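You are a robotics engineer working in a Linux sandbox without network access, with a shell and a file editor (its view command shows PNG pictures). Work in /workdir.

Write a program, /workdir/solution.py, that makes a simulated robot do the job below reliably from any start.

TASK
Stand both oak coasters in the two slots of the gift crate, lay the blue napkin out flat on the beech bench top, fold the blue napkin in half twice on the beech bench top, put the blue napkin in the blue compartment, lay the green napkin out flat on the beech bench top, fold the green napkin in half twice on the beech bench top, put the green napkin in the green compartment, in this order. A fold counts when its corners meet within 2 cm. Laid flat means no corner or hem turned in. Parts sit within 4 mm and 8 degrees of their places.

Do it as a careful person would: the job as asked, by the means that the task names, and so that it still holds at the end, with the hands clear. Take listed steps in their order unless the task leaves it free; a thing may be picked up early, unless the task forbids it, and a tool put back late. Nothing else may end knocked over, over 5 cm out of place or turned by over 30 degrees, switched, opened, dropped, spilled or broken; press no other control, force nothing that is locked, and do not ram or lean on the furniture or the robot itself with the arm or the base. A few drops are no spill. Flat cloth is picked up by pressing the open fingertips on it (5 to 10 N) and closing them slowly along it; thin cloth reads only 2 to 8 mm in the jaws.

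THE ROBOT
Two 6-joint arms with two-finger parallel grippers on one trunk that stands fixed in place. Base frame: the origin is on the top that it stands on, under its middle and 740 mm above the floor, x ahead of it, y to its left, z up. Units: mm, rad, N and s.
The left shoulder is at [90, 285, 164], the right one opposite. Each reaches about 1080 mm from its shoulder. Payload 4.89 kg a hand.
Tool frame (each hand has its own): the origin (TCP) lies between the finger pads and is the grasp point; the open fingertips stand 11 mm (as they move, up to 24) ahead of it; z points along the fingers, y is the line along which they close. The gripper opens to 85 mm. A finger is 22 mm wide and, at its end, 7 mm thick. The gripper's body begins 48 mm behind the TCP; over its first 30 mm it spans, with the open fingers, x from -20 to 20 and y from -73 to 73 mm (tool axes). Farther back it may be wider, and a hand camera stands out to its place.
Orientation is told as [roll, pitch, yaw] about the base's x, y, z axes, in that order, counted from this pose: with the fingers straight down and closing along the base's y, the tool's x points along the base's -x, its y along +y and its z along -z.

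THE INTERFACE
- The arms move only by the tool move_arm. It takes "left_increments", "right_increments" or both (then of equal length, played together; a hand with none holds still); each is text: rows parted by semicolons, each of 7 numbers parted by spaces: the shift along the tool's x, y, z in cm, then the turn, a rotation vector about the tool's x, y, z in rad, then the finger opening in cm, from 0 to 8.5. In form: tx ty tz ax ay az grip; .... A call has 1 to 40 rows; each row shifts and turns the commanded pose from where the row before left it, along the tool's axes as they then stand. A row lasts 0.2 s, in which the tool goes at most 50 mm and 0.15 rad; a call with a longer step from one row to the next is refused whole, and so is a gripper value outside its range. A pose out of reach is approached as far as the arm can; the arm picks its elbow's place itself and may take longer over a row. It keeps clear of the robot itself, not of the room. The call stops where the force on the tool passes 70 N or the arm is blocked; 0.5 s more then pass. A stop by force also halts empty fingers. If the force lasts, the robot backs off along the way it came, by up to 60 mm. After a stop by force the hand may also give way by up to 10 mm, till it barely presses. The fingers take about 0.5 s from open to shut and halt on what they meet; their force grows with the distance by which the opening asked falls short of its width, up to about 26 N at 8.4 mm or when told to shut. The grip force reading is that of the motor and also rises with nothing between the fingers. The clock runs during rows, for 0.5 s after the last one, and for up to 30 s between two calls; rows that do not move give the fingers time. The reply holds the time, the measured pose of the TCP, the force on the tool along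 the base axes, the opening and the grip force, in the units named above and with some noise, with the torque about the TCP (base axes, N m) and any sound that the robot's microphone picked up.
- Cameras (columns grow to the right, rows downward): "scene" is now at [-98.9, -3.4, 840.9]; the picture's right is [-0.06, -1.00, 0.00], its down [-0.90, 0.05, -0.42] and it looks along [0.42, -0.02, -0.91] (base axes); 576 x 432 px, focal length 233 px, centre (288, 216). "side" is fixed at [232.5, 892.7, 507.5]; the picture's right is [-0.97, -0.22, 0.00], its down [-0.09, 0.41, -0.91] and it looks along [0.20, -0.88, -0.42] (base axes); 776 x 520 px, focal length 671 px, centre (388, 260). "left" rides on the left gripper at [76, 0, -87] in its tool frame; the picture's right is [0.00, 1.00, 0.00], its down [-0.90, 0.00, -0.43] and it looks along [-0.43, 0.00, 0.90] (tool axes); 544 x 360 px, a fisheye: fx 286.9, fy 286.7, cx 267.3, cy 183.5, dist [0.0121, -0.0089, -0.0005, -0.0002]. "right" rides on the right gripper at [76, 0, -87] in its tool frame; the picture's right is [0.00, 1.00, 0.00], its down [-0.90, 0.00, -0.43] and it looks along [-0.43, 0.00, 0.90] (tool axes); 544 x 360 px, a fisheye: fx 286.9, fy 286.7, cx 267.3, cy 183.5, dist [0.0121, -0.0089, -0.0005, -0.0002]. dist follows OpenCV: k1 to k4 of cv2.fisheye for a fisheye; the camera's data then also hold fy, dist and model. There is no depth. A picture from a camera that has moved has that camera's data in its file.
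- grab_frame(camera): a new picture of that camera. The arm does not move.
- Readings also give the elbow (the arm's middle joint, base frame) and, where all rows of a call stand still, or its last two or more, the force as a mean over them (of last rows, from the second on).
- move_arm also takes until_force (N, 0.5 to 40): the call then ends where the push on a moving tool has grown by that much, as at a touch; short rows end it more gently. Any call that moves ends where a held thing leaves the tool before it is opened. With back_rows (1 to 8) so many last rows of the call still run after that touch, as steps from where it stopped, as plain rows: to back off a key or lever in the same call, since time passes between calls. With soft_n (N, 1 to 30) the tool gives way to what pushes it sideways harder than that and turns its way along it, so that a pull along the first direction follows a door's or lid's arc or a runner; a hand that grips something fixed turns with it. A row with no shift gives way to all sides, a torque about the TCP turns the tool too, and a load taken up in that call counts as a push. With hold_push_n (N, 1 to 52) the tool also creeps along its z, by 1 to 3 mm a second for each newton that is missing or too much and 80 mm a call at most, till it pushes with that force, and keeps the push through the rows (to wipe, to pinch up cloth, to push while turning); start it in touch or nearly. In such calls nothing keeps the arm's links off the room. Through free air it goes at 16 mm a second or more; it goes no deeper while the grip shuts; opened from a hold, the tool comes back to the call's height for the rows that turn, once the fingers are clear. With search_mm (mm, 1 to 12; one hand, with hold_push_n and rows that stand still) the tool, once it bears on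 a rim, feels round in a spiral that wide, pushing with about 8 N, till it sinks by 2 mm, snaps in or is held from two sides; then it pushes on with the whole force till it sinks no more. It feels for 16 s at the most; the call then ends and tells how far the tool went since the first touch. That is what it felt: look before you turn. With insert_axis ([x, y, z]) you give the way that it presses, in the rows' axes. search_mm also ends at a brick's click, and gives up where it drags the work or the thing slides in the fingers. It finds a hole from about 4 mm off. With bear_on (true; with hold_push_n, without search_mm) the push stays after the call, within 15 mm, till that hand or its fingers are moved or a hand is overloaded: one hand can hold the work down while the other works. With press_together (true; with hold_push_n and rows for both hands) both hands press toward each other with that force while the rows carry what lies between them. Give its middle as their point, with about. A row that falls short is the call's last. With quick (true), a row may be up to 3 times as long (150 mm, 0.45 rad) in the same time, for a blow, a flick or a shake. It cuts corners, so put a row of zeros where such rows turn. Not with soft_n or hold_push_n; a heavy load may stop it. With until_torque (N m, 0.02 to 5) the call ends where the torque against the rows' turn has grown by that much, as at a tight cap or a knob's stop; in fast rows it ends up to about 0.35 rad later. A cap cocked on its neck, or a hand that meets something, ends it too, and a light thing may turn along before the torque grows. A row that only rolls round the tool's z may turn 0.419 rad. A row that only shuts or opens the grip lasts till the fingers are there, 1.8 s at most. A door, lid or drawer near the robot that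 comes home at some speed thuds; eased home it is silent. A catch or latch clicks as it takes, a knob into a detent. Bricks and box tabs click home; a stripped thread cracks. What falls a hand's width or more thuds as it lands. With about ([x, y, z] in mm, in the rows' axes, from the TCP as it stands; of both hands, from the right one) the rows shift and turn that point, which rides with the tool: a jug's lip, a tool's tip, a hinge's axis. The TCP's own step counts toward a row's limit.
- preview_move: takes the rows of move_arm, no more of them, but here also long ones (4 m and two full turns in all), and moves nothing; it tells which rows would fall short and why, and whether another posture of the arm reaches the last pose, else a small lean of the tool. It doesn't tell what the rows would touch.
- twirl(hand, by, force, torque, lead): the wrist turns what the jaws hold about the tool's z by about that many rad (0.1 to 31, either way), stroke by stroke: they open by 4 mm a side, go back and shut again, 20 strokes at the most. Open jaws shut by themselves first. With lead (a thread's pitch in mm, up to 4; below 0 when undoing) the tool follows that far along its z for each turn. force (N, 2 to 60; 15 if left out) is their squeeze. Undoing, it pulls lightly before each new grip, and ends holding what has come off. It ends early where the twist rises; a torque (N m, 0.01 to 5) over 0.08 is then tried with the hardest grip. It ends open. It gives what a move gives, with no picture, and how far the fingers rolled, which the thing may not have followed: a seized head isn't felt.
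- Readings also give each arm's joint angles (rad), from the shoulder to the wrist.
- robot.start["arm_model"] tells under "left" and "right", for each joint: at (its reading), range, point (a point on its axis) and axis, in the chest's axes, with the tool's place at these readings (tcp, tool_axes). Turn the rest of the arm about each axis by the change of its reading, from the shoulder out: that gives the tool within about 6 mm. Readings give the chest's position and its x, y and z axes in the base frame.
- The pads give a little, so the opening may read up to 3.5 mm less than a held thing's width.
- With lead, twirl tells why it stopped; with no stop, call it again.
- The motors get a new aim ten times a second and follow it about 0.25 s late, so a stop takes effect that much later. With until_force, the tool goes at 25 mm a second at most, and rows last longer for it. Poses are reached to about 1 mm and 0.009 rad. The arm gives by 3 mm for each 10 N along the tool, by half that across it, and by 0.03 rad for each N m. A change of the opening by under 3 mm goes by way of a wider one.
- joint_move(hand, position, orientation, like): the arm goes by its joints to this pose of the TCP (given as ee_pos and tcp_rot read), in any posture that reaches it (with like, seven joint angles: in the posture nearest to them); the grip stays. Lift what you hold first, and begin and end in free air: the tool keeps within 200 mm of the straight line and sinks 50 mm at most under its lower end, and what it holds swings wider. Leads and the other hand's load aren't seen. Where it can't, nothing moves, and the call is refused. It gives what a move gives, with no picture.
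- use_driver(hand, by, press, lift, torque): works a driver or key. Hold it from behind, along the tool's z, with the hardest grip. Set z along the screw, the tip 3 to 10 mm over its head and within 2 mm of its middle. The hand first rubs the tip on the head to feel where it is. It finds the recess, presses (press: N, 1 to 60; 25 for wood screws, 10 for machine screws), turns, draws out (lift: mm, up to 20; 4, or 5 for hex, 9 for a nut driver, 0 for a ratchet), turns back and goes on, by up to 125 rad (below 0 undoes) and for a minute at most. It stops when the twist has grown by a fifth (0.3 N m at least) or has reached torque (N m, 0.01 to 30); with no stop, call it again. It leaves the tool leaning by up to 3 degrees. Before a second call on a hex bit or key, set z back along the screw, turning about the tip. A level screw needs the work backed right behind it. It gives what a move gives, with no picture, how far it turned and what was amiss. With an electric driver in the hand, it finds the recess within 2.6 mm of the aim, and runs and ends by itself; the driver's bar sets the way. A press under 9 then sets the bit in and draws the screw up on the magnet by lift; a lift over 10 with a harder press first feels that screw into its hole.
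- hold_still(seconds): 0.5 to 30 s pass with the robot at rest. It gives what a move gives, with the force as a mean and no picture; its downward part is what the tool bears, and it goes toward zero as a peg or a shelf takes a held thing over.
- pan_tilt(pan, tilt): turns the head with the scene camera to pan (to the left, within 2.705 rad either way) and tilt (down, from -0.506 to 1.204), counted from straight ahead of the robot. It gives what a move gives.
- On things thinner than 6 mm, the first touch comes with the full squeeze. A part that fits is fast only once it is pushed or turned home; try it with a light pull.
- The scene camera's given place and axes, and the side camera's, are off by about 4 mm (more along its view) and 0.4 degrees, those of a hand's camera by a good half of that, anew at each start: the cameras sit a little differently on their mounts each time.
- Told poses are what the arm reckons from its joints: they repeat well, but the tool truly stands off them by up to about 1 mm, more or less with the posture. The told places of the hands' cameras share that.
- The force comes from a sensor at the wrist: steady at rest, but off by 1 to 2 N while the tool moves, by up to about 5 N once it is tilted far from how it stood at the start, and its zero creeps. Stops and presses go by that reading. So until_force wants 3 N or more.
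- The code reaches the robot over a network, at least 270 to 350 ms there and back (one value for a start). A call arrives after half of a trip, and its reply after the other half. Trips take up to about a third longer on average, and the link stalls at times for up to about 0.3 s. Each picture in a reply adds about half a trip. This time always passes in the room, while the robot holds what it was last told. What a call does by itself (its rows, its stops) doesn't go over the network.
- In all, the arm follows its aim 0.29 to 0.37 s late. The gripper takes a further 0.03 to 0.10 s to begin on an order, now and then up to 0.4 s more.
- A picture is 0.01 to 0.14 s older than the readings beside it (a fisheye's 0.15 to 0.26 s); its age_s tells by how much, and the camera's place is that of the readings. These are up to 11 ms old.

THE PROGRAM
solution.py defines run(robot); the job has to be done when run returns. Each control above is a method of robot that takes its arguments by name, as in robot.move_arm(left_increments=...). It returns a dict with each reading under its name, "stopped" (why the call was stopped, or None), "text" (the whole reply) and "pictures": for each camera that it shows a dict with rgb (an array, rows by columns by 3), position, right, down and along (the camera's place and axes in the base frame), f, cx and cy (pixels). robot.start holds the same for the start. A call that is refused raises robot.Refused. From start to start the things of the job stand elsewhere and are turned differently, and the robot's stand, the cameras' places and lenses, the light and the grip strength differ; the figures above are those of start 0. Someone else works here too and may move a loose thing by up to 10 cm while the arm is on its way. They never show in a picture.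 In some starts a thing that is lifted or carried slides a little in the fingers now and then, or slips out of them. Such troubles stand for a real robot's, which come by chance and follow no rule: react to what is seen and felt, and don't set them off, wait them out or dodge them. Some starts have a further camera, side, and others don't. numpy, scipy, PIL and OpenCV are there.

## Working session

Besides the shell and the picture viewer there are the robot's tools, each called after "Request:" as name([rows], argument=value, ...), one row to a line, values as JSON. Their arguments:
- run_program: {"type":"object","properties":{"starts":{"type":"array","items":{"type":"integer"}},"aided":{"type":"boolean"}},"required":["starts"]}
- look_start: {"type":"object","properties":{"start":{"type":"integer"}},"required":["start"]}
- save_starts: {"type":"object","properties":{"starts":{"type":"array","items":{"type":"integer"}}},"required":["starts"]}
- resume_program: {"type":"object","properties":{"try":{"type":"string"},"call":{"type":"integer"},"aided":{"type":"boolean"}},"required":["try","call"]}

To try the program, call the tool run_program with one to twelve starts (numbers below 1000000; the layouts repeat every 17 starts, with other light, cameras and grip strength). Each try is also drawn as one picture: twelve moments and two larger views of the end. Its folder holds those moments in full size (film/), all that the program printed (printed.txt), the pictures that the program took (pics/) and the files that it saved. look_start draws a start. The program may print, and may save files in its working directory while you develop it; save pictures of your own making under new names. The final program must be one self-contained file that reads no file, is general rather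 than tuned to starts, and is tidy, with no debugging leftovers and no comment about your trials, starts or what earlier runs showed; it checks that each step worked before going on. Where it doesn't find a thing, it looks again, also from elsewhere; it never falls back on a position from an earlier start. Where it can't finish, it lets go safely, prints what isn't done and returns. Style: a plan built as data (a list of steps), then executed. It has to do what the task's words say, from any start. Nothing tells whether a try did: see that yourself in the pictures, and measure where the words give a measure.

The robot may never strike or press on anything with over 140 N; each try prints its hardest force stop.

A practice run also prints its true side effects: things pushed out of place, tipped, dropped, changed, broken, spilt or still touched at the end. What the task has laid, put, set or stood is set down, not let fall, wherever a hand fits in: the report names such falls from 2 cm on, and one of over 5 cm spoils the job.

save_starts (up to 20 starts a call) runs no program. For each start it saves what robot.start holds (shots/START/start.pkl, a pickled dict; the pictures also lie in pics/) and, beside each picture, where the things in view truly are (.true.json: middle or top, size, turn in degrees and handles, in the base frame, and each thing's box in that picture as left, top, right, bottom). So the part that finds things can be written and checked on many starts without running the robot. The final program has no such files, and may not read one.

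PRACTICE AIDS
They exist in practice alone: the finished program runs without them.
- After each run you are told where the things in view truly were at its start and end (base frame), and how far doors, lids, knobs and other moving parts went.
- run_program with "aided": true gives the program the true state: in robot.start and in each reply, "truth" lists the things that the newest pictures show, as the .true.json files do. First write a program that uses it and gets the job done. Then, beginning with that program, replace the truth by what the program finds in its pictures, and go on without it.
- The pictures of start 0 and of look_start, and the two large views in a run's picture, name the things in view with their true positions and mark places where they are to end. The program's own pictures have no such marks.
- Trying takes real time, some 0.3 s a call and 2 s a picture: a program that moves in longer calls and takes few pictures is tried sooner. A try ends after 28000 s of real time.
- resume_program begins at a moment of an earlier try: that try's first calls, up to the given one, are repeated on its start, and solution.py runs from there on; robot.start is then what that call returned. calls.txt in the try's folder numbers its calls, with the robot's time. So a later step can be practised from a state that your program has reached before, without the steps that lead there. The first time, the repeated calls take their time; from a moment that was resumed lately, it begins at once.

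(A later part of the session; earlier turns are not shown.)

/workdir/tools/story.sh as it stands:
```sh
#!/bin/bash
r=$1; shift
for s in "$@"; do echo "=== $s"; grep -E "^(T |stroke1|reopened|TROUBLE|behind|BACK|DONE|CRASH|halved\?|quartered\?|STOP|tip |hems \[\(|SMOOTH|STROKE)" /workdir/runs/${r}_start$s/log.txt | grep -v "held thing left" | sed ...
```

```bash
cd /workdir; for s in 156 159 162 165; do echo == $s; grep -E "^(grasp|lowered|floor|regripped|TROUBLE|LETGO|ACT stand|DONE stand)" runs/060_start$s/log.txt | cut -c1-200; done; cat src/coasters.py
```

```text
== 156
ACT stand a coaster in the right slot t 16.8 call 7
grasp t 30.9 L [502, 390, 96] o10.0 f[-1, 0, 0] TRUE [([473.0,342.0,53.0],-27.0,0),([499.0,392.0,53.0],-27.0,0)]
floor t 41.5 L [476, -16, 98] o10.0 f[0, 0, 0] TRUE [([473.0,342.0,53.0],-28.0,0),([472.0,-16.0,51.0],0.0,0)]
TROUBLE stand a coaster in the right slot the left hand lost its hold
ACT stand a coaster in the right slot t 54.0 call 23
grasp t 68.3 L [476, 342, 94] o10.0 f[-1, 0, 1] TRUE [([473.0,343.0,53.0],-28.0,0),([481.0,-17.0,51.0],4.0,0)]
floor t 77.0 L [478, -17, 138] o10.0 f[0, 0, 3] TRUE [([474.0,-17.0,141.0],0.0,0),([481.0,-17.0,51.0],4.0,0)]
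TROUBLE stand a coaster in the right slot stopped in row 9 (left hand): the force on the tool passed its limit at 77 N (the readings are from after the stop); the commanded pose is now the measured on
ACT stand a coaster in the right slot t 100.7 call 43
grasp t 115.3 L [470, 346, 97] o10.0 f[-1, -1, 0] TRUE [([468.0,347.0,53.0],-28.0,1),([481.0,-17.0,51.0],4.0,0)]
floor t 124.9 L [477, -16, 140] o10.0 f[0, 0, 1] TRUE [([474.0,-17.0,141.0],0.0,0),([481.0,-17.0,51.0],4.0,0)]
TROUBLE stand a coaster in the right slot stopped in row 9 (left hand): the force on the tool passed its limit at 80 N (the readings are from after the stop); the commanded pose is now the measured on
ACT stand a coaster in the right slot t 148.3 call 63
grasp t 161.8 L [460, 351, 94] o10.0 f[0, 0, 0] TRUE [([457.0,352.0,69.0],-20.0,0),([482.0,-17.0,51.0],4.0,0)]
floor t 170.7 L [477, -17, 138] o10.0 f[1, 0, 3] TRUE [([473.0,-17.0,141.0],0.0,0),([482.0,-17.0,51.0],4.0,0)]
TROUBLE stand a coaster in the right slot stopped in row 9 (left hand): the force on the tool passed its limit at 78 N (the readings are from after the stop); the commanded pose is now the measured on
ACT stand a coaster in the right slot t 194.9 call 83
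TROUBLE stand a coaster in the right slot no upright coaster is to be seen outside the crate
== 159
ACT stand a coaster in the right slot t 16.8 call 7
grasp t 30.6 L [491, 459, 97] o10.0 f[-1, 1, 0] TRUE [([492.0,460.0,53.0],24.0,0),([469.0,512.0,53.0],24.0,0)]
floor t 41.5 L [476, 82, 95] o10.0 f[0, 0, 1] TRUE [([478.0,82.0,51.0],0.0,0),([469.0,511.0,53.0],24.0,0)]
regripped t 45.8 L [476, 82, 225] o10.0 f[-1, 0, -1] TRUE [([478.0,82.0,181.0],0.0,0),([469.0,511.0,53.0],24.0,0)]
lowered [-1.  0.] to -28.9 t 57.9 L [475, -38, 95] o10.0 f[-1, -1, 1] TRUE [([476.0,-38.0,51.0],0.0,0),([469.0,511.0,53.0],24.0,0)]
DONE stand a coaster in the right slot t 64.8 call 30
ACT stand a coaster in the left slot t 67.6 call 32
grasp t 81.8 L [470, 510, 96] o10.0 f[0, 0, 0] TRUE [([476.0,-38.0,51.0],0.0,0),([470.0,510.0,53.0],24.0,0)]
floor t 92.9 L [476, 82, 94] o10.0 f[0, 0, 1] TRUE [([476.0,-38.0,51.0],0.0,0),([476.0,82.0,51.0],0.0,0)]
regripped t 97.3 L [476, 83, 225] o10.0 f[0, -1, -1] TRUE [([476.0,-38.0,51.0],0.0,0),([476.0,83.0,182.0],0.0,0)]
lowered [-1.  0.] to -30.1 t 109.5 L [474, -13, 94] o10.0 f[0, 0, 2] TRUE [([476.0,-38.0,51.0],0.0,0),([474.0,-13.0,51.0],0.0,0)]
DONE stand a coaster in the left slot t 116.3 call 55
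== 162
ACT stand a coaster in the right slot t 16.1 call 7
grasp t 29.2 L [472, 439, 96] o10.0 f[-1, -1, 0] TRUE [([468.0,383.0,53.0],-5.0,0),([473.0,439.0,53.0],-5.0,0)]
floor t 39.4 L [474, 84, 94] o10.0 f[0, 1, 2] TRUE [([468.0,383.0,53.0],-5.0,0),([475.0,85.0,51.0],0.0,0)]
regripped t 43.4 L [473, 85, 225] o10.0 f[0, 0, -1] TRUE [([468.0,383.0,53.0],-5.0,0),([473.0,85.0,182.0],0.0,0)]
lowered [-1.  0.] to 11.2 t 52.4 L [494, -36, 131] o10.0 f[0, 0, 2] TRUE [([468.0,383.0,53.0],-5.0,0),([482.0,-36.0,91.0],0.0,17)]
lowered [-1.  -1.3] to -30.6 t 59.2 L [474, -38, 93] o10.0 f[0, 0, 1] TRUE [([468.0,383.0,53.0],-5.0,0),([474.0,-38.0,51.0],0.0,0)]
DONE stand a coaster in the right slot t 65.4 call 33
ACT stand a coaster in the left slot t 68.0 call 35
grasp t 81.2 L [467, 384, 97] o10.0 f[0, 0, 1] TRUE [([468.0,384.0,53.0],-5.0,0),([474.0,-38.0,51.0],0.0,0)]
floor t 91.1 L [474, 84, 95] o10.0 f[0, 0, 1] TRUE [([475.0,84.0,51.0],0.0,0),([474.0,-38.0,51.0],0.0,0)]
regripped t 95.2 L [474, 84, 225] o10.0 f[0, 1, -1] TRUE [([474.0,84.0,181.0],0.0,0),([474.0,-38.0,51.0],0.0,0)]
lowered [-1.  0.] to 12.3 t 103.8 L [494, -11, 132] o10.0 f[1, -1, 3] TRUE [([481.0,-11.0,91.0],0.0,17),([474.0,-38.0,51.0],0.0,0)]
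lowered [-1.  -1.3] to -29.6 t 110.5 L [473, -13, 94] o10.0 f[-1, 0, 1] TRUE [([474.0,-13.0,51.0],0.0,0),([474.0,-38.0,51.0],0.0,0)]
DONE stand a coaster in the left slot t 117.0 call 61
== 165
ACT stand a coaster in the right slot t 16.4 call 7
grasp t 29.6 L [459, 336, 97] o10.0 f[0, 0, 0] TRUE [([457.0,335.0,53.0],4.0,0),([453.0,391.0,53.0],4.0,0)]
floor t 39.8 L [477, -18, 95] o10.0 f[0, 0, 1] TRUE [([475.0,-17.0,51.0],0.0,0),([453.0,391.0,53.0],4.0,0)]
regripped t 44.1 L [476, -17, 225] o10.0 f[1, 0, -1] TRUE [([475.0,-17.0,182.0],0.0,0),([453.0,391.0,53.0],4.0,0)]
lowered [-1.  0.] to -29.9 t 55.6 L [475, -137, 94] o10.0 f[0, 0, 0] TRUE [([474.0,-137.0,51.0],0.0,0),([453.0,391.0,53.0],4.0,0)]
DONE stand a coaster in the right slot t 62.1 call 30
ACT stand a coaster in the left slot t 64.9 call 32
grasp t 78.3 L [456, 391, 97] o10.0 f[0, 0, 0] TRUE [([474.0,-138.0,51.0],0.0,0),([453.0,391.0,53.0],4.0,0)]
floor t 88.9 L [477, -18, 95] o10.0 f[0, 0, 1] TRUE [([474.0,-138.0,51.0],0.0,0),([474.0,-18.0,51.0],0.0,0)]
regripped t 92.6 L [476, -17, 225] o10.0 f[0, 0, -1] TRUE [([474.0,-138.0,51.0],0.0,0),([474.0,-17.0,181.0],0.0,0)]
lowered [-1.  0.] to -28.7 t 104.1 L [476, -112, 95] o10.0 f[1, 0, 2] TRUE [([474.0,-138.0,51.0],0.0,0),([473.0,-112.0,51.0],0.0,0)]
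DONE stand a coaster in the left slot t 111.5 call 55
from bench import *  #src
# ---------------------------------------------------------------- the coasters

GRASP_Z, CARRY_Z = COASTER_TOP - 2, 225.0
FOOT = 88.0  # how far the held coaster's bottom edge lies ahead of the TCP, unless it has slid in the fingers
# The way into a slot, one corner first: the bottom edge's shift along the slot, its height over the rim, and its tilt.
WAY_IN = [(-5, 5, 0.3), (-0.5, -5, 0.1), (0, -12, 0), (0, -36, 0)]


class Coasters:
    """Takes the coasters from their holder and stands them in the slots, with the left hand."""

    def __init__(self, bench):
        self.bench, self.arms = bench, bench.arms
        self.edge_colour = None
        self.taken_from = None  # where the coaster in the hand stood

    def stands_in(self, slot):
        """Whether a coaster hides the pale block at the far end of a slot."""
        self.bench.look_at_crate()
        say(self.arms, "slots", "oak coaster", [])  #dev
        return self.bench.crate_colour(np.arange(52.0, 66.0), slot + np.arange(-3.0, 4.0))[0] < -0.45

    def look_for(self, guess, reach, turns):
        view = self.bench.look("left")
        offs = (log_colours(view) - self.edge_colour) / [0.35, 0.075, 0.2]
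        likeness = np.exp(-0.5 * (offs ** 2).sum(-1)).astype(np.float32)
        view.blank(likeness, self.bench.crate, CRATE + 6, [0, RIM_TOP])
        view.blank(likeness, self.bench.crate, (52, 24), [RIM_TOP, COASTER_TOP + 4])
        edge = find_edge(view, likeness, guess, reach, turns)
        log("edge", edge.middle, "%.1f deg, score %.2f" % (np.degrees(edge.yaw), edge.score), "true", truth(self.arms, "oak coaster"))  #dev
        return edge if edge.score > 0.3 else None

    def look_closely(self, edge):
        """Follows a coaster until a look from just above finds it where it is expected."""
        for _ in range(4):
            yaw = nearest_angle(edge.yaw, 0, np.pi)
            place = np.minimum(edge.middle + 22 * heading(yaw), [665, np.inf])
            self.arms.route({"left": Pose([*place, 165], turned(yaw), 60)})
            guess = Place(edge.middle, yaw)
            edge = self.look_for(guess, 16, degrees_within(15, 5)) or self.look_for(guess, 120, degrees_within(45, 5))
            if edge is None or length(edge.middle - guess.middle) < 12:
                return edge
        return None

    def find(self):
        """A coaster that stands outside the crate."""
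        y = self.bench.crate.middle[1]
        for spot in ((500, y + 450), (480, y + 300), (380, y + 400), (500, y + 550), (330, y + 100)):
            self.arms.route({"left": Pose([spot[0] + 20, spot[1] - 20, 300], turned(0, 0.3), OPEN)})
            edge = self.look_for(Place(spot, 0), 200, degrees_within(90, 6))
            edge = edge and self.look_closely(edge)
            if edge:
                return edge
        raise Trouble("no upright coaster is to be seen outside the crate")

    def take(self):
        arms, edge = self.arms, self.find()
        grasp = Pose([*edge.middle, GRASP_Z], turned(edge.yaw), 36)
        arms.route({"left": grasp.but(z=135)})
        if arms.move({"left": grasp}, step=5, until_force=6):
            raise Trouble("a finger met something beside the coaster")
        arms.move({"left": grasp.but(grip=0)})
        say(arms, "grasp", "oak coaster", ["left"])  #dev
        if not 6 < arms.opening("left") < 14:
            raise Trouble("the fingers did not shut on a coaster")
        arms.holding["left"], self.taken_from = 5.0, edge
        self.bench.obstacles.append((edge, (58, 30)))
        arms.move({"left": grasp.but(z=125, grip=0)}, step=8)
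        arms.route({"left": grasp.but(z=CARRY_Z, grip=0)}, step=30)

    def lower_into(self, slot, offset, alongs):
        """Feels for a slot with a corner of the held coaster, rights it there and lets go once it is seated."""
        arms, clear = self.arms, 40.0

        def at(shift, along, height, tilt):
            axes = turned(slot.yaw, tilt)
            return {"left": Pose(np.r_[slot.at(shift + [along, 0]), RIM_TOP + height] - FOOT * axes[:, 2], axes, 0)}

        arms.route(at(np.zeros(2), -5, arms.aim["left"].pos[2] - FOOT - RIM_TOP, 0.3))
        for aside in offset + 1.3 * np.array([0, -1, 1, -2, 2]):
            for along in alongs:
                shift = np.array([along, aside])
                arms.move(at(shift, -5, clear, 0.3), step=20)
                arms.move(*[at(shift, *point) for point in WAY_IN], step=4, turn=0.05, until_force=6)
                reached = arms.aim["left"].pos[2] + FOOT * arms.aim["left"].axes[2, 2] - RIM_TOP
                say(arms, "lowered %s to %.1f" % (shift, reached), "oak coaster", ["left"])  #dev
                if reached < -9:
                    self.let_go()
                    return True
                clear = max(reached + 5, 18)
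                arms.move(*[at(shift, *point) for point in [*WAY_IN[::-1], (-5, clear, 0.3)] if point[1] > reached], step=10)
                if reached > 8:
                    break
            else:
                break
        arms.route({"left": arms.aim["left"].but(z=CARRY_Z, axes=turned(slot.yaw))})
        return False

    def grip_anew(self):
        """Stands the held coaster on a compartment's floor and takes it again, as it may have slid in the fingers."""
        arms, floor = self.arms, self.bench.compartment("green")
        standing = Pose([*floor.middle, FLOOR_TOP + FOOT], turned(floor.yaw), 0)
        arms.route({"left": standing.but(z=CARRY_Z)}, {"left": standing.but(by=35 * UP)})
        arms.move({"left": standing.but(by=-4 * UP)}, step=4, until_force=4)
        say(arms, "floor", "oak coaster", ["left"])  #dev
        arms.move({"left": arms.aim["left"].but(grip=15)}, {"left": standing.but(grip=15)}, {"left": standing}, step=6)
        arms.route({"left": standing.but(z=CARRY_Z)}, step=30)
        say(arms, "regripped", "oak coaster", ["left"])  #dev

    def let_go(self):
        self.arms.holding.clear()
        self.taken_from, loose = None, self.arms.aim["left"].but(grip=17)
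        self.arms.move({"left": loose})
        self.arms.move({"left": loose.but(z=145)}, step=12)
        self.arms.route({"left": loose.but(z=CARRY_Z, grip=OPEN)})

    def put_back(self):
        """Returns a coaster that is still in the hand to its holder."""
        if self.taken_from and self.arms.holding:
            over = Pose([*self.taken_from.middle, CARRY_Z], turned(self.taken_from.yaw), 0)
            self.arms.route({"left": self.arms.aim["left"].but(z=CARRY_Z)}, {"left": over}, {"left": over.but(z=155)})
            self.arms.move({"left": over.but(z=GRASP_Z - 6)}, step=4, until_force=6)
            self.let_go()
        self.taken_from = None

    def stand(self, slot):
        middle_wall = self.bench.crate_colour(np.arange(-80.0, 80.0), np.arange(-2.0, 3.0))
        if self.edge_colour is None:
            self.edge_colour = middle_wall + [0.14, -0.07, 0.12]
        self.take()
        for attempt, offset in enumerate((0, 0, 0.65, -0.4)):
            if attempt:
                self.grip_anew()
            if VAR.get("regrip") and not attempt: self.grip_anew()  #dev
            crate = self.bench.look_at_crate()
            if self.lower_into(Place(crate.at([0, slot]), crate.yaw), offset, (-1, -4, 2, -7, 5) if attempt else (-1,)):
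                return
        raise Trouble("the coaster does not go into its slot")
```

```bash
cd /workdir; SKIP="stroke1\|reopened\|T rel\|T raised" bash tools/story.sh 060 163 164 165 166 167 2>&1 | cut -c1-200 | head -230
```

```text
=== 163
DONE look the bench over t 118.8
SHmDONE lay out flat t 268.0
T flat [[100,202,1],[96,-49,5],[353,193,1],[348,-63,2]] gap 363
T halved [[94,-68,1],[101,-76,4],[352,-72,1],[355,-73,4]] gap 261
halved? [-7.1 2.2 8.5 0.1] [5.4 2. ] [7.6 4.3 1. 7.6]
behind 0
T swept [[343,-68,20],[360,-71,16],[360,-70,1],[364,-71,2]] gap 28
T swept [[374,-65,17],[375,-64,12],[372,-63,1],[376,-64,2]] gap 16
quartered? [-0. -0.4 -0.3 0.5] [2.7 2.7 3.8 3.8]
T regripped [[378,-65,16],[379,-63,11],[375,-63,1],[379,-63,2]] gap 15
T hanging [[639,-291,72],[633,-289,69],[609,-282,60],[621,-287,64]] gap 34
T landed [[522,-295,23],[524,-293,19],[530,-290,7],[527,-295,8]] gap 19
T stowed [[521,-295,23],[524,-293,19],[530,-290,7],[528,-295,8]] gap 19
DONE put in its compartment t 409.3
SHmkmDONE lay out flat t 618.7
T flat [[107,-223,1],[79,24,2],[356,-188,1],[329,51,4]] gap 353
T halved [[99,71,2],[101,72,2],[351,65,11],[351,65,13]] gap 252
halved? [ 5. 1.6 -0.3 1.9] [0.8 2.8] [1.3 8.8 8.8 5.2]
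behind 0
T swept [[354,82,10],[360,77,8],[364,69,6],[365,65,9]] gap 20
T swept [[370,80,4],[363,80,2],[369,71,2],[370,68,6]] gap 14
quartered? [ 1. 9.9 -0.8 -3.7] [15.5 15.5 11.7 1. ]
BACK from fold in half again
SHm
=== 164
DONE look the bench over t 122.8
SHmDONE lay out flat t 268.1
T flat [[107,203,1],[100,-49,5],[359,190,2],[346,-63,1]] gap 358
T halved [[98,-74,1],[99,-72,5],[354,-70,1],[349,-71,4]] gap 256
halved? [-2.4 3.2 2. 1.7] [2. 1.3] [4.9 4.9 2.2 3.8]
behind 0
T swept [[385,-78,10],[382,-83,1],[369,-68,1],[368,-70,1]] gap 21
T swept [[385,-80,7],[383,-83,1],[369,-69,1],[368,-71,1]] gap 20
quartered? [ 2.5 0.5 9.1 15. ] [ 4.5 2.6 13.7 13.7]
BACK from fold in half again
STROUBLE lay out flat the napkin does not come open as it hangs
SHmkHmkmH
=== 165
DONE look the bench over t 131.8
SHmkmDONE lay out flat t 323.8
T flat [[103,209,1],[95,-38,1],[356,198,1],[346,-50,1]] gap 355
T halved [[94,-71,1],[96,-73,2],[349,-70,1],[348,-70,3]] gap 255
halved? [4.9 4.6 8.7 3.4] [-4.2 0.1] [6.9 6.9 2.4 3.5]
behind 0
T swept [[315,-74,21],[323,-76,9],[354,-69,1],[354,-69,1]] gap 44
T swept [[368,-80,14],[349,-79,11],[356,-70,1],[357,-71,1]] gap 20
quartered? [ 0.7 4.5 14.1 -1.7] [ 3.5 10.6 10.6 4. ]
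BACK from fold in half again
SHSHS
=== 166
DONE look the bench over t 118.0
SHmkmDONE lay out flat t 338.2
T flat [[107,207,3],[97,-43,2],[350,194,1],[345,-52,10]] gap 352
T halved [[97,-76,1],[100,-73,5],[349,-70,1],[351,-65,12]] gap 254
halved? [-6.2 0.1 2.3 1.2] [5.9 2.8] [7.9 7.9 1.6 3.5]
behind 0
T swept [[364,-71,13],[369,-71,11],[362,-68,1],[365,-67,6]] gap 13
T swept [[367,-73,11],[370,-74,10],[363,-69,1],[366,-68,6]] gap 12
quartered? [ 2.5 -0.7 3.6 4.2] [ 2.3 2.9 12.6 12.6]
T regripped [[374,-74,12],[376,-74,10],[370,-70,1],[373,-69,7]] gap 12
T hanging [[629,-289,74],[638,-283,61],[610,-281,45],[632,-265,59]] gap 36
T landed [[525,-297,17],[540,-288,19],[547,-290,7],[540,-274,12]] gap 28
T stowed [[520,-298,16],[536,-289,18],[542,-290,7],[537,-275,11]] gap 29
DONE put in its compartment t 481.4
SHmkmDONE lay out flat t 696.5
T flat [[108,-196,1],[92,47,12],[361,-170,2],[340,79,13]] gap 360
T halved [[93,73,1],[100,68,13],[349,72,1],[349,67,18]] gap 257
halved? [ 4. -1.4 -10.1 0.4] [9.8 2.7] [1. 6.1 6.1 4.2]
behind 0
T swept [[365,79,13],[365,82,11],[351,74,1],[356,75,1]] gap 19
T swept [[364,81,12],[365,82,11],[351,74,1],[357,75,2]] gap 19
quartered? [-0.3 9. 5.8 6.2] [2. 9.4 9.4 3.2]
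T regripped [[355,91,12],[355,93,11],[343,82,1],[348,84,1]] gap 19
T hanging [[647,51,78],[623,58,77],[589,42,63],[612,38,70]] gap 61
T landed [[512,60,26],[510,65,25],[527,50,7],[522,43,15]] gap 29
T stowed [[513,62,23],[511,66,22],[526,50,7],[523,43,13]] gap 27
=== 167
DONE look the bench over t 163.2
SHmDONE lay out flat t 310.1
T flat [[100,201,1],[95,-50,1],[355,189,1],[343,-63,1]] gap 359
T halved [[93,-73,1],[95,-72,2],[351,-70,1],[348,-71,1]] gap 258
halved? [-2.7 1. 5.5 2.1] [3.1 1. ] [6.4 6.4 1.6 2.8]
behind 0
T swept [[367,-75,3],[373,-72,1],[359,-69,1],[358,-72,1]] gap 15
T swept [[363,-80,3],[371,-76,1],[358,-71,1],[357,-73,1]] gap 14
quartered? [-1.5 0.8 7.8 3. ] [ 1.1 5.6 12.9 12.9]
T regripped [[369,-78,6],[380,-76,1],[367,-71,1],[366,-73,1]] gap 14
T hanging [[622,-193,70],[620,-190,51],[602,-185,63],[612,-188,67]] gap 23
T landed [[526,-195,10],[543,-193,7],[529,-190,7],[526,-192,7]] gap 17
T stowed [[524,-196,10],[541,-193,7],[528,-190,7],[525,-192,7]] gap 18
DONE put in its compartment t 448.5
SHmDONE lay out flat t 591.9
T flat [[102,-217,1],[69,28,1],[353,-176,1],[318,70,3]] gap 359
T halved [[94,74,1],[98,73,2],[351,69,1],[352,68,4]] gap 258
halved? [ 4.1 1.1 -4. 1.8] [4.7 1.9] [0.9 5.4 5.4 3.8]
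behind 0
T swept [[360,79,17],[352,82,16],[357,82,1],[360,82,1]] gap 17
T swept [[360,85,16],[359,85,14],[356,83,1],[359,83,1]] gap 16
quartered? [-1.5 -2.3 2.8 1.1] [ 2.5 12.8 12.8 4. ]
T regripped [[369,83,14],[369,83,14],[363,82,1],[367,82,1]] gap 14
T hanging [[649,138,74],[653,131,72],[609,137,44],[628,121,60]] gap 52
T landed [[530,141,17],[533,139,21],[551,141,9],[539,122,8]] gap 23
T stowed [[530,140,17],[533,139,20],[551,141,9],[538,122,8]] gap 23
DONE put in its compartment t 729.5
```

```bash
cd /workdir; cat src/napkin.py | sed -n 1,330p
```

```text
from bench import *  #src
# ---------------------------------------------------------------- handling cloth

CLOTH_HOLD = 0.3  # the least opening that tells of cloth in the jaws
HEM_DEPTH = 32.0  # how far from a hem it is pinched, so that both fingers land on the cloth
END_DEPTH = 45.0  # how much of a halved napkin's end is pinched to fold it again
OVERSHOOT = 12.0  # how far that end is carried past the other one; its crease draws it back
FOLD_DEPTH = 43.0  # how much of a twice folded napkin is pinched to carry it
LANDING = 38.0  # how far short of a compartment's middle that pinch is set down, so that the corners clear the far wall
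FIRM_GRIP = 1.0  # the opening to ask for as it is carried
GIVE = 0.3  # by how much the arm yields along the tool for each newton

# A place to pinch: the point between the fingertips, the way into the cloth, the tool's yaw and how it leans aside.
Grip = namedtuple("Grip", "point inward yaw splay", defaults=[np.zeros(2)])


def fingers_at(grip, shift, height, opening, lean=np.zeros(2)):
    """The pose with the fingertips over a grip's point plus a shift, their lowest edge at height, leaning that way."""
    axes = turned(grip.yaw)
    for way in (grip.splay, lean):
        axes = Rotation.from_rotvec(np.cross(UP, np.r_[way, 0])).as_matrix() @ axes
    height += np.abs(axes[2, :2]) @ [11, opening / 2 + 7]
    return Pose(np.r_[grip.point + shift, height] - axes[:, 2] * tip_ahead(opening), axes, opening)


def pressing_rows(poses):
    """Rows that change only the opening take seconds each; a slight shift along the fingers' edge keeps them short."""
    return [pose.but(by=pose.axes[:, 0] * 1.1 * (i % 2)) for i, pose in enumerate(poses)]


def hem_grips(a, b):
    """Grips for both hands near the ends of the hem from a to b, which has the cloth on its left; the nearer first."""
    along = unit(b - a)
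    inward, yaw = left_of(along), nearest_angle(bearing(along), 0, np.pi)
    ends = sorted([a + 20 * along + HEM_DEPTH * inward, b - 20 * along + HEM_DEPTH * inward], key=lambda end: end @ heading(yaw))
    return {hand: Grip(end, inward, yaw) for hand, end in zip(HANDS if yaw < 0 else HANDS[::-1], ends)}


class ClothMoves:
    """The ways in which the hands pick cloth up, carry it and lay it down."""

    def __init__(self, bench):
        self.bench, self.arms = bench, bench.arms

    def grips_now(self, hands, inward):
        aim = self.arms.aim
        return {hand: Grip(aim[hand].fingertips()[:2], inward, aim[hand].yaw(hand)) for hand in hands}

    def press_through(self, legs, press):
        """Goes through the legs, a row each, with the fingertips pressed on the bench; if they jam, just above it."""
        arms = self.arms
        try:
            arms.play({hand: pressing_rows([leg[hand] for leg in legs]) for hand in legs[0]}, hold_push_n=press)
        except Overload:
            arms.aim.update({hand: arms.measured(hand) for hand in legs[0]})
            arms.move({hand: pose.but(by=-2 * UP) for hand, pose in legs[-1].items()}, step=2)
            say(arms, "overload", COLOUR[0], legs[0])  #dev
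            return
        for hand in legs[0]:
            surplus = max(arms.reply[hand + "_wrist_force"][2] - 9, 0)
            arms.aim[hand] = arms.aim[hand].but(by=arms.aim[hand].axes[:, 2] * GIVE * surplus)

    def pinch(self, grips, opening=40.0, press=7.0, level=0.0, clear=14.0, slide=0.0, drop=0.0, shut=0.0, twice=False):
        """Presses the open fingertips on the cloth and shuts them; with slide 1, the inner one keeps its place.

        The outer fingertip stands lower by drop. A second stroke gathers a lower layer that lagged in the first.
        """
        arms = self.arms

        def at(height, gap=opening, drop=drop):
            lean = drop / (max(gap, 12) + 7)
            return {hand: fingers_at(grip, grip.inward * slide * (opening - gap) / 2, height, gap, -grip.inward * lean)
                    for hand, grip in grips.items()}

        arms.route(at(125), at(level + 4 + clear))
        arms.move(at(level + 4), step=5, until_force=8)
        height = level + 4 + max(arms.aim[hand].pos[2] - pose.pos[2] for hand, pose in at(level + 4).items())
        gaps = [opening] * 7 + list(np.linspace(opening, shut, 9)) + [shut] * 2
        self.press_through([at(height, gap) for gap in gaps], press)
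        if twice:
            say(arms, "stroke1", COLOUR[0], grips)  #dev
            arms.move(*[at(level + rise, gap) for rise, gap in ((4, 0), (6, 6), (7.5, 10))], at(level + 7), step=4)
            say(arms, "reopened", COLOUR[0], grips)  #dev
            self.press_through([at(level + 3, gap, drop + 0.8) for gap in gaps], press)
        say(arms, "pinched", COLOUR[0], grips)  #dev
        arms.holding = {hand: CLOTH_HOLD for hand in grips if arms.opening(hand) > CLOTH_HOLD}
        return len(arms.holding) == len(grips)

    def unpinch(self, grips, opening=44.0, slide=0.0, level=0.0, drop=0.0):
        """Presses the fingertips down and opens them, which draws the cloth between them flat."""
        shut = min(self.arms.aim[hand].grip for hand in grips)

        def at(gap):
            lean = drop / (max(gap, 30) + 7)
            return {hand: fingers_at(grip, -grip.inward * slide * gap / 2, level + 4, gap, grip.inward * lean)
                    for hand, grip in grips.items()}

        self.arms.holding.clear()
        self.arms.move(at(shut), step=8)
        self.press_through([at(gap) for gap in [shut] * 5 + list(np.linspace(shut, opening, 12)) + [opening] * 2], 4)
        say(self.arms, "unpinched", COLOUR[0], grips)  #dev
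        self.lift_off(grips)

    def stroke_out(self, hand, grip, reach):
        """Pins the cloth with one finger and sweeps the other one out over a corner that is turned in."""
        self.arms.route({hand: fingers_at(grip, 0, 130, 0), OTHER[hand]: parked(OTHER[hand])}, {hand: fingers_at(grip, 0, 25, 0)})
        self.unpinch({hand: grip}, reach, slide=1.0, drop=0.8)

    def lift_off(self, hands):
        aim = self.arms.aim
        self.arms.move({hand: aim[hand].but(by=15 * UP) for hand in hands}, step=5)
        self.arms.route({hand: aim[hand].but(z=130) for hand in hands})

    def stretch(self, left, right, skew):
        """Presses a hand on each of two opposite hems and draws them apart, and askew, till the cloth between lies smooth."""
        out, slack = unit(left - right), max(SIDE - length(left - right), 0)
        cramped = [max(290 - length(point - ARM_BASE[hand]), 0) for hand, point in zip(HANDS, (left, right))]
        lean = out * (cramped[1] - cramped[0]) / 220
        grips = {"left": Grip(left - 4 * out, -out, bearing(-out), lean),
                 "right": Grip(right + 4 * out, out, bearing(out), lean)}
        pull = out * (slack / 2 + 5) + skew / 2

        def at(part, height):
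            return {hand: fingers_at(grip, OUTWARD[hand] * pull * part, height, 50) for hand, grip in grips.items()}

        self.arms.route(at(0, 110), at(0, 25))
        self.arms.move(at(0, 4), step=7)
        self.press_through([at(part, 4) for part in np.clip(np.arange(-5, 10) / 7, 0, 1)], 5)
        self.lift_off(HANDS)

    def release(self, hands, way):
        """Lets go, and strokes the cloth that stood in the jaws down along way with the trailing finger."""
        grips = self.grips_now(hands, -way)

        def at(gone, height, gap):
            return {hand: fingers_at(grip, way * gone, height, gap) for hand, grip in grips.items()}

        self.arms.holding.clear()
        self.arms.move(at(1, 8, 12), at(2, 8, 24), at(4, 7, 32), at(14, 5, 32), at(35, 4, 32), at(33, 30, 32), step=9)
        self.arms.route(at(10, 110, 50))

    def draw_taut(self, most):
        """Moves the hands apart till the cloth between them pulls."""
        aim = self.arms.aim
        out = unit((aim["left"].pos - aim["right"].pos) * [1, 1, 0])
        self.arms.move({hand: aim[hand].but(by=out * OUTWARD[hand] * most / 2) for hand in HANDS}, step=3, until_force=3)
        say(self.arms, "taut", COLOUR[0])  #dev

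    def hang(self, holder):
        """Holds the napkin up in front of the other hand."""
        arms, taker = self.arms, OTHER[holder]
        middle = mid_yaw(holder, hang_pose(holder).pos)
        high = hang_pose(holder, np.clip(arms.aim[holder].yaw(holder), middle - 2.7, middle + 2.7))
        arms.route({holder: arms.aim[holder].but(z=380)}, {holder: high, taker: halfway(taker)}, {taker: lookout(taker)})

    def scan(self, holder, colour):
        """Turns the hanging napkin before the other hand's camera; gives the points of its body."""
        arms, taker = self.arms, OTHER[holder]
        first = arms.aim[holder].yaw(holder)
        way = 1.0 if first < mid_yaw(holder, arms.aim[holder].pos) else -1.0
        shots = []
        for k in range(6):
            arms.route({holder: hang_pose(holder, first + way * k * np.pi / 6)})
            view, hold = self.bench.look(taker), arms.measured(holder)
            shots.append((view, silhouette(view, self.bench.backdrops[taker], colour),
                          hold.pos - TIP * UP, hold.yaw(holder)))
        return carve(shots)

    def take_hem(self, holder, body, face):
        """The other hand takes the hanging napkin by a hem, on the side that brings this face of it underneath."""
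        arms, taker, bite = self.arms, OTHER[holder], 25.0
        low = body[:, 2].min()
        tip = body[body[:, 2] < low + 6]
        tip = tip[np.linalg.norm(tip - tip[tip[:, 2].argmin()], axis=1) < 25].mean(0)[:2]

        def layer(rise):
            flat = body[np.abs(body[:, 2] - low - rise) < 4.5, :2]
            return flat[np.linalg.norm(flat - tip, axis=1) < 1.2 * rise + 15]

        rise = float(np.clip(-low - 205, 50, 80))
        cut, spine = layer(rise), tip * (1 + rise / low)
        if not len(cut) or not len(layer(40)):
            return False
        look = lookout(taker)
        ahead, axis = heading(look.yaw(taker)), fit_line(layer(40))[1]
        middle, now = mid_yaw(holder, arms.aim[holder].pos), arms.aim[holder].yaw(holder)
        options = []
        for out in (axis, -axis):
            reach = (cut - spine) @ out
            edge = cut[reach > reach.max() - bite].mean(0)
            edge += out * (reach.max() - 4 - (edge - spine) @ out)
            yaw = nearest_angle(bearing(-ahead) - bearing(out), middle)
            cost = abs(yaw - now) * 4 - min(reach.max(), 65) - 100 * OUTWARD[taker] * cross(out, face)
            cost += 1000 * (abs(yaw - middle) > 2.9)
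            options.append((cost, yaw, edge - out * bite))
        _, yaw, spot = min(options, key=lambda option: option[0])
        log("take: length %.0f" % -low, "tip", tip, "spot", spot, "costs", [round(o[0]) for o in options], "cross %.2f" % cross(axis, face))  #dev
        hold = hang_pose(holder, yaw)
        target = hold.fingertips() + spin(yaw) @ np.r_[spot, low + rise]
        grip = Pose(target - look.axes[:, 2] * (TIP - 4), look.axes, OPEN)
        ready = grip.but(by=-np.r_[ahead, 0] * ((grip.pos - look.pos)[:2] @ ahead))
        arms.route({holder: hold, taker: ready})
        arms.route({taker: grip}, step=25)
        arms.move({taker: grip.but(grip=0)})
        say(arms, "taken", COLOUR[0])  #dev
        if arms.opening(taker) > CLOTH_HOLD:
            arms.holding[taker] = CLOTH_HOLD
        else:
            arms.route({taker: look})
        return taker in arms.holding

    def spread_and_lay(self, holder):
        """Brings both hands level, draws the napkin taut and drags it on to the bench, toward the robot."""
        arms, taker, way = self.arms, OTHER[holder], heading(np.pi)
        span = length(arms.aim[holder].fingertips() - arms.aim[taker].fingertips()) - 30
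        places = {hand: [372, 20 * OUTWARD[holder] + span / 2 * OUTWARD[hand], 320] for hand in HANDS}
        yaws = {taker: -np.pi / 2 * OUTWARD[taker]}
        swung = arms.aim[holder].yaw(holder) + yaws[taker] - lookout(taker).yaw(taker)
        middle = mid_yaw(holder, places[holder])
        yaws[holder] = np.clip(swung, middle - 2.5, middle + 2.5)
        arms.route({hand: Pose(places[hand], turned(yaws[hand]), 0) for hand in HANDS}, step=35, turn=0.12)
        self.draw_taut(90)
        grips = self.grips_now(HANDS, -way)

        def at(gone, height):
            return {hand: fingers_at(grip, way * gone, height, 0) for hand, grip in grips.items()}

        arms.route(at(0, 225), step=35)
        arms.move(at(12, 200), at(65, 180), at(210, 35), at(235, 8), step=18)
        self.release(HANDS, way)
        return way

    def lay_by_hem(self, grips):
        """Lifts the napkin by the hem that is pinched and drags it on to the bench, along the crate."""
        arms = self.arms
        near, far = grips.values()
        middle, half = (near.point + far.point) / 2, length(far.point - near.point) / 2 - 4
        way = np.array([0.0, np.sign(cross(near.inward, heading(near.yaw)))])
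        goal = np.array([WORK_SPOT[0] - 3, -155 * way[1]])

        def swung(part, z):
            frame = Place(middle + (goal - middle) * part ** np.array([0.6, 2.0]), near.yaw * (1 - part))
            return {hand: Pose([*frame.at([x, 0]), z], turned(frame.yaw), 0) for hand, x in zip(grips, (-half, half))}

        arms.route(swung(0, 250), step=35)
        arms.move(*[swung(part, 265) for part in ramp(max(abs(near.yaw) / 0.13, length(goal - middle) / 25, 7))])
        self.draw_taut(30)
        taut = self.grips_now(HANDS, -way)

        def at(gone, height):
            return {hand: fingers_at(grip, way * gone, height, 0) for hand, grip in taut.items()}

        arms.move(at(0, 223), at(30, 203), at(110, 173), at(280, 40), at(298, 30), at(288, 4), step=16)
        say(arms, "down", COLOUR[0])  #dev
        self.unpinch(self.grips_now(HANDS, -way), slide=1.0)
        return way

    def drape(self, grips, path, level, lean):
        """Lays what hangs from the grips down along a path of (way gone, height, share of the lean); lets go."""
        def at(gone, height, share=1.0, gap=0.0):
            return {hand: fingers_at(grip, grip.inward * gone, level + height, gap, grip.inward * lean * share)
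                    for hand, grip in grips.items()}

        self.arms.route(at(*path[0]), step=20)
        say(self.arms, "lifted", COLOUR[0], grips)  #dev
        self.arms.move(*[at(*point) for point in path[1:]], at(0, 4.5), step=12)
        say(self.arms, "down", COLOUR[0], grips)  #dev
        self.arms.holding.clear()
        self.arms.move(at(1, 4, gap=12), at(3, 4, gap=24), at(3 + 40 * lean, 30, gap=28), step=8)
        self.arms.route(at(3 + 55 * lean, 125, 0, 40))

    def halve(self, grips, way):
        """Lifts the line that halves the napkin and lays both halves down together, dragging them that way."""
        self.arms.route({hand: fingers_at(grip, 0, 135, 0) for hand, grip in grips.items()}, step=20)
        near, far = grips.values()
        half = np.array([length(far.point - near.point) / 2, 0])
        ends = {hand: Grip(WORK_SPOT - [6, 0] + 42 * way + out, way, 0.0) for hand, out in zip(grips, (-half, half))}
        self.drape(ends, [(-205, 140, 0), (-195, 114, 0), (-110, 88, 0.33), (-30, 25, 1)], 0.0, 0.5)

    def turn_over(self, starts, ends, is_all_held):
        """Carries the pinched end of a napkin over to its other end and lets go; puts it back if a layer stays behind."""
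        def at(part, height, lean=0.0, gap=0.0, beyond=0.0):
            blend = {hand: Grip(*[a + (b - a) * part for a, b in zip(starts[hand], ends[hand])]) for hand in starts}
            return {hand: fingers_at(grip, grip.inward * beyond, height, gap, grip.inward * lean) for hand, grip in blend.items()}

        lean = 0.3
        self.arms.move(at(0, 9), at(0.1, 25), at(0.35, 58), step=12)
        tell(self.arms, "raised")  #dev
        if not is_all_held():
            self.arms.move(at(0.08, 25), at(0, 10), step=12)
            self.unpinch(starts, END_DEPTH + 6, slide=1.0, level=1.0)
            raise Trouble("the lower layer did not come along")
        self.arms.move(at(0.6, 62, lean / 3), at(0.88, 34, lean), at(1, 12, lean), step=12)
        self.arms.holding.clear()
        self.arms.move(at(1, 14, lean, 8), at(1, 16, lean, 18), at(1, 48, lean, 18, 36 * lean), step=6)
        self.arms.route({hand: self.arms.aim[hand].but(z=130) for hand in starts})
        tell(self.arms, "released")  #dev

    def smooth_down(self, grips, reach):
        """Pins a folded napkin with one finger of each hand and sweeps the other ones out over its end."""
        self.arms.route(*[{hand: fingers_at(grip, 0, height, 0) for hand, grip in grips.items()} for height in (130, 30)])
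        self.unpinch(grips, reach, slide=1.0, level=5.0, drop=4.0)

    def carry(self, hand, start, end):
        """Lifts a folded napkin by the edge that is pinched and draws it down over the far rim of its compartment."""
        def at(grip, back, height):
            return {hand: fingers_at(grip, grip.inward * back, height, FIRM_GRIP)}

        tail, rim = SIDE / 2 + 2 - FOLD_DEPTH, COMPARTMENT + LANDING
        self.arms.move(at(start, 0, 3), at(start, 0, 8), at(start, 1, 15), at(start, 3, 25), step=6)
        self.arms.move(at(start, 25, 80), at(start, 45, 135), step=12)
        self.arms.route(at(start, 55, 225), at(end, rim + 54, 225), at(end, rim + 54, tail + 76), step=30)
        tell(self.arms, "hanging")  #dev
        path = [(rim + 50, RIM_TOP + tail - 5), (rim - 30, RIM_TOP + 0.62 * tail), (42, 48), (12, 22), (0, FLOOR_TOP + 7)]
        self.arms.move(*[at(end, *point) for point in path], step=12)
        tell(self.arms, "landed")  #dev
        self.unpinch({hand: end}, COMPARTMENT - LANDING - 17, slide=1.0, level=FLOOR_TOP + 2)

    def set_down(self):
        """Lays whatever cloth is still held on the bench, with one hand."""
        arms = self.arms
        aloft = [hand for hand in arms.holding if arms.aim[hand].pos[2] > 70]
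        holder = max(aloft, key=lambda hand: arms.aim[hand].pos[2], default=None)
        arms.holding = {holder: CLOTH_HOLD} if holder else {}
        if holder:
            arms.park([OTHER[holder]])
            way = np.array([0.0, OUTWARD[holder]])
            grip = Grip(np.array([WORK_SPOT[0], 0.0]), -way, 0.0)
            arms.route({holder: arms.aim[holder].but(z=max(arms.aim[holder].pos[2], 380))},
                       {holder: fingers_at(grip, -140 * way, 355, 0)})
```

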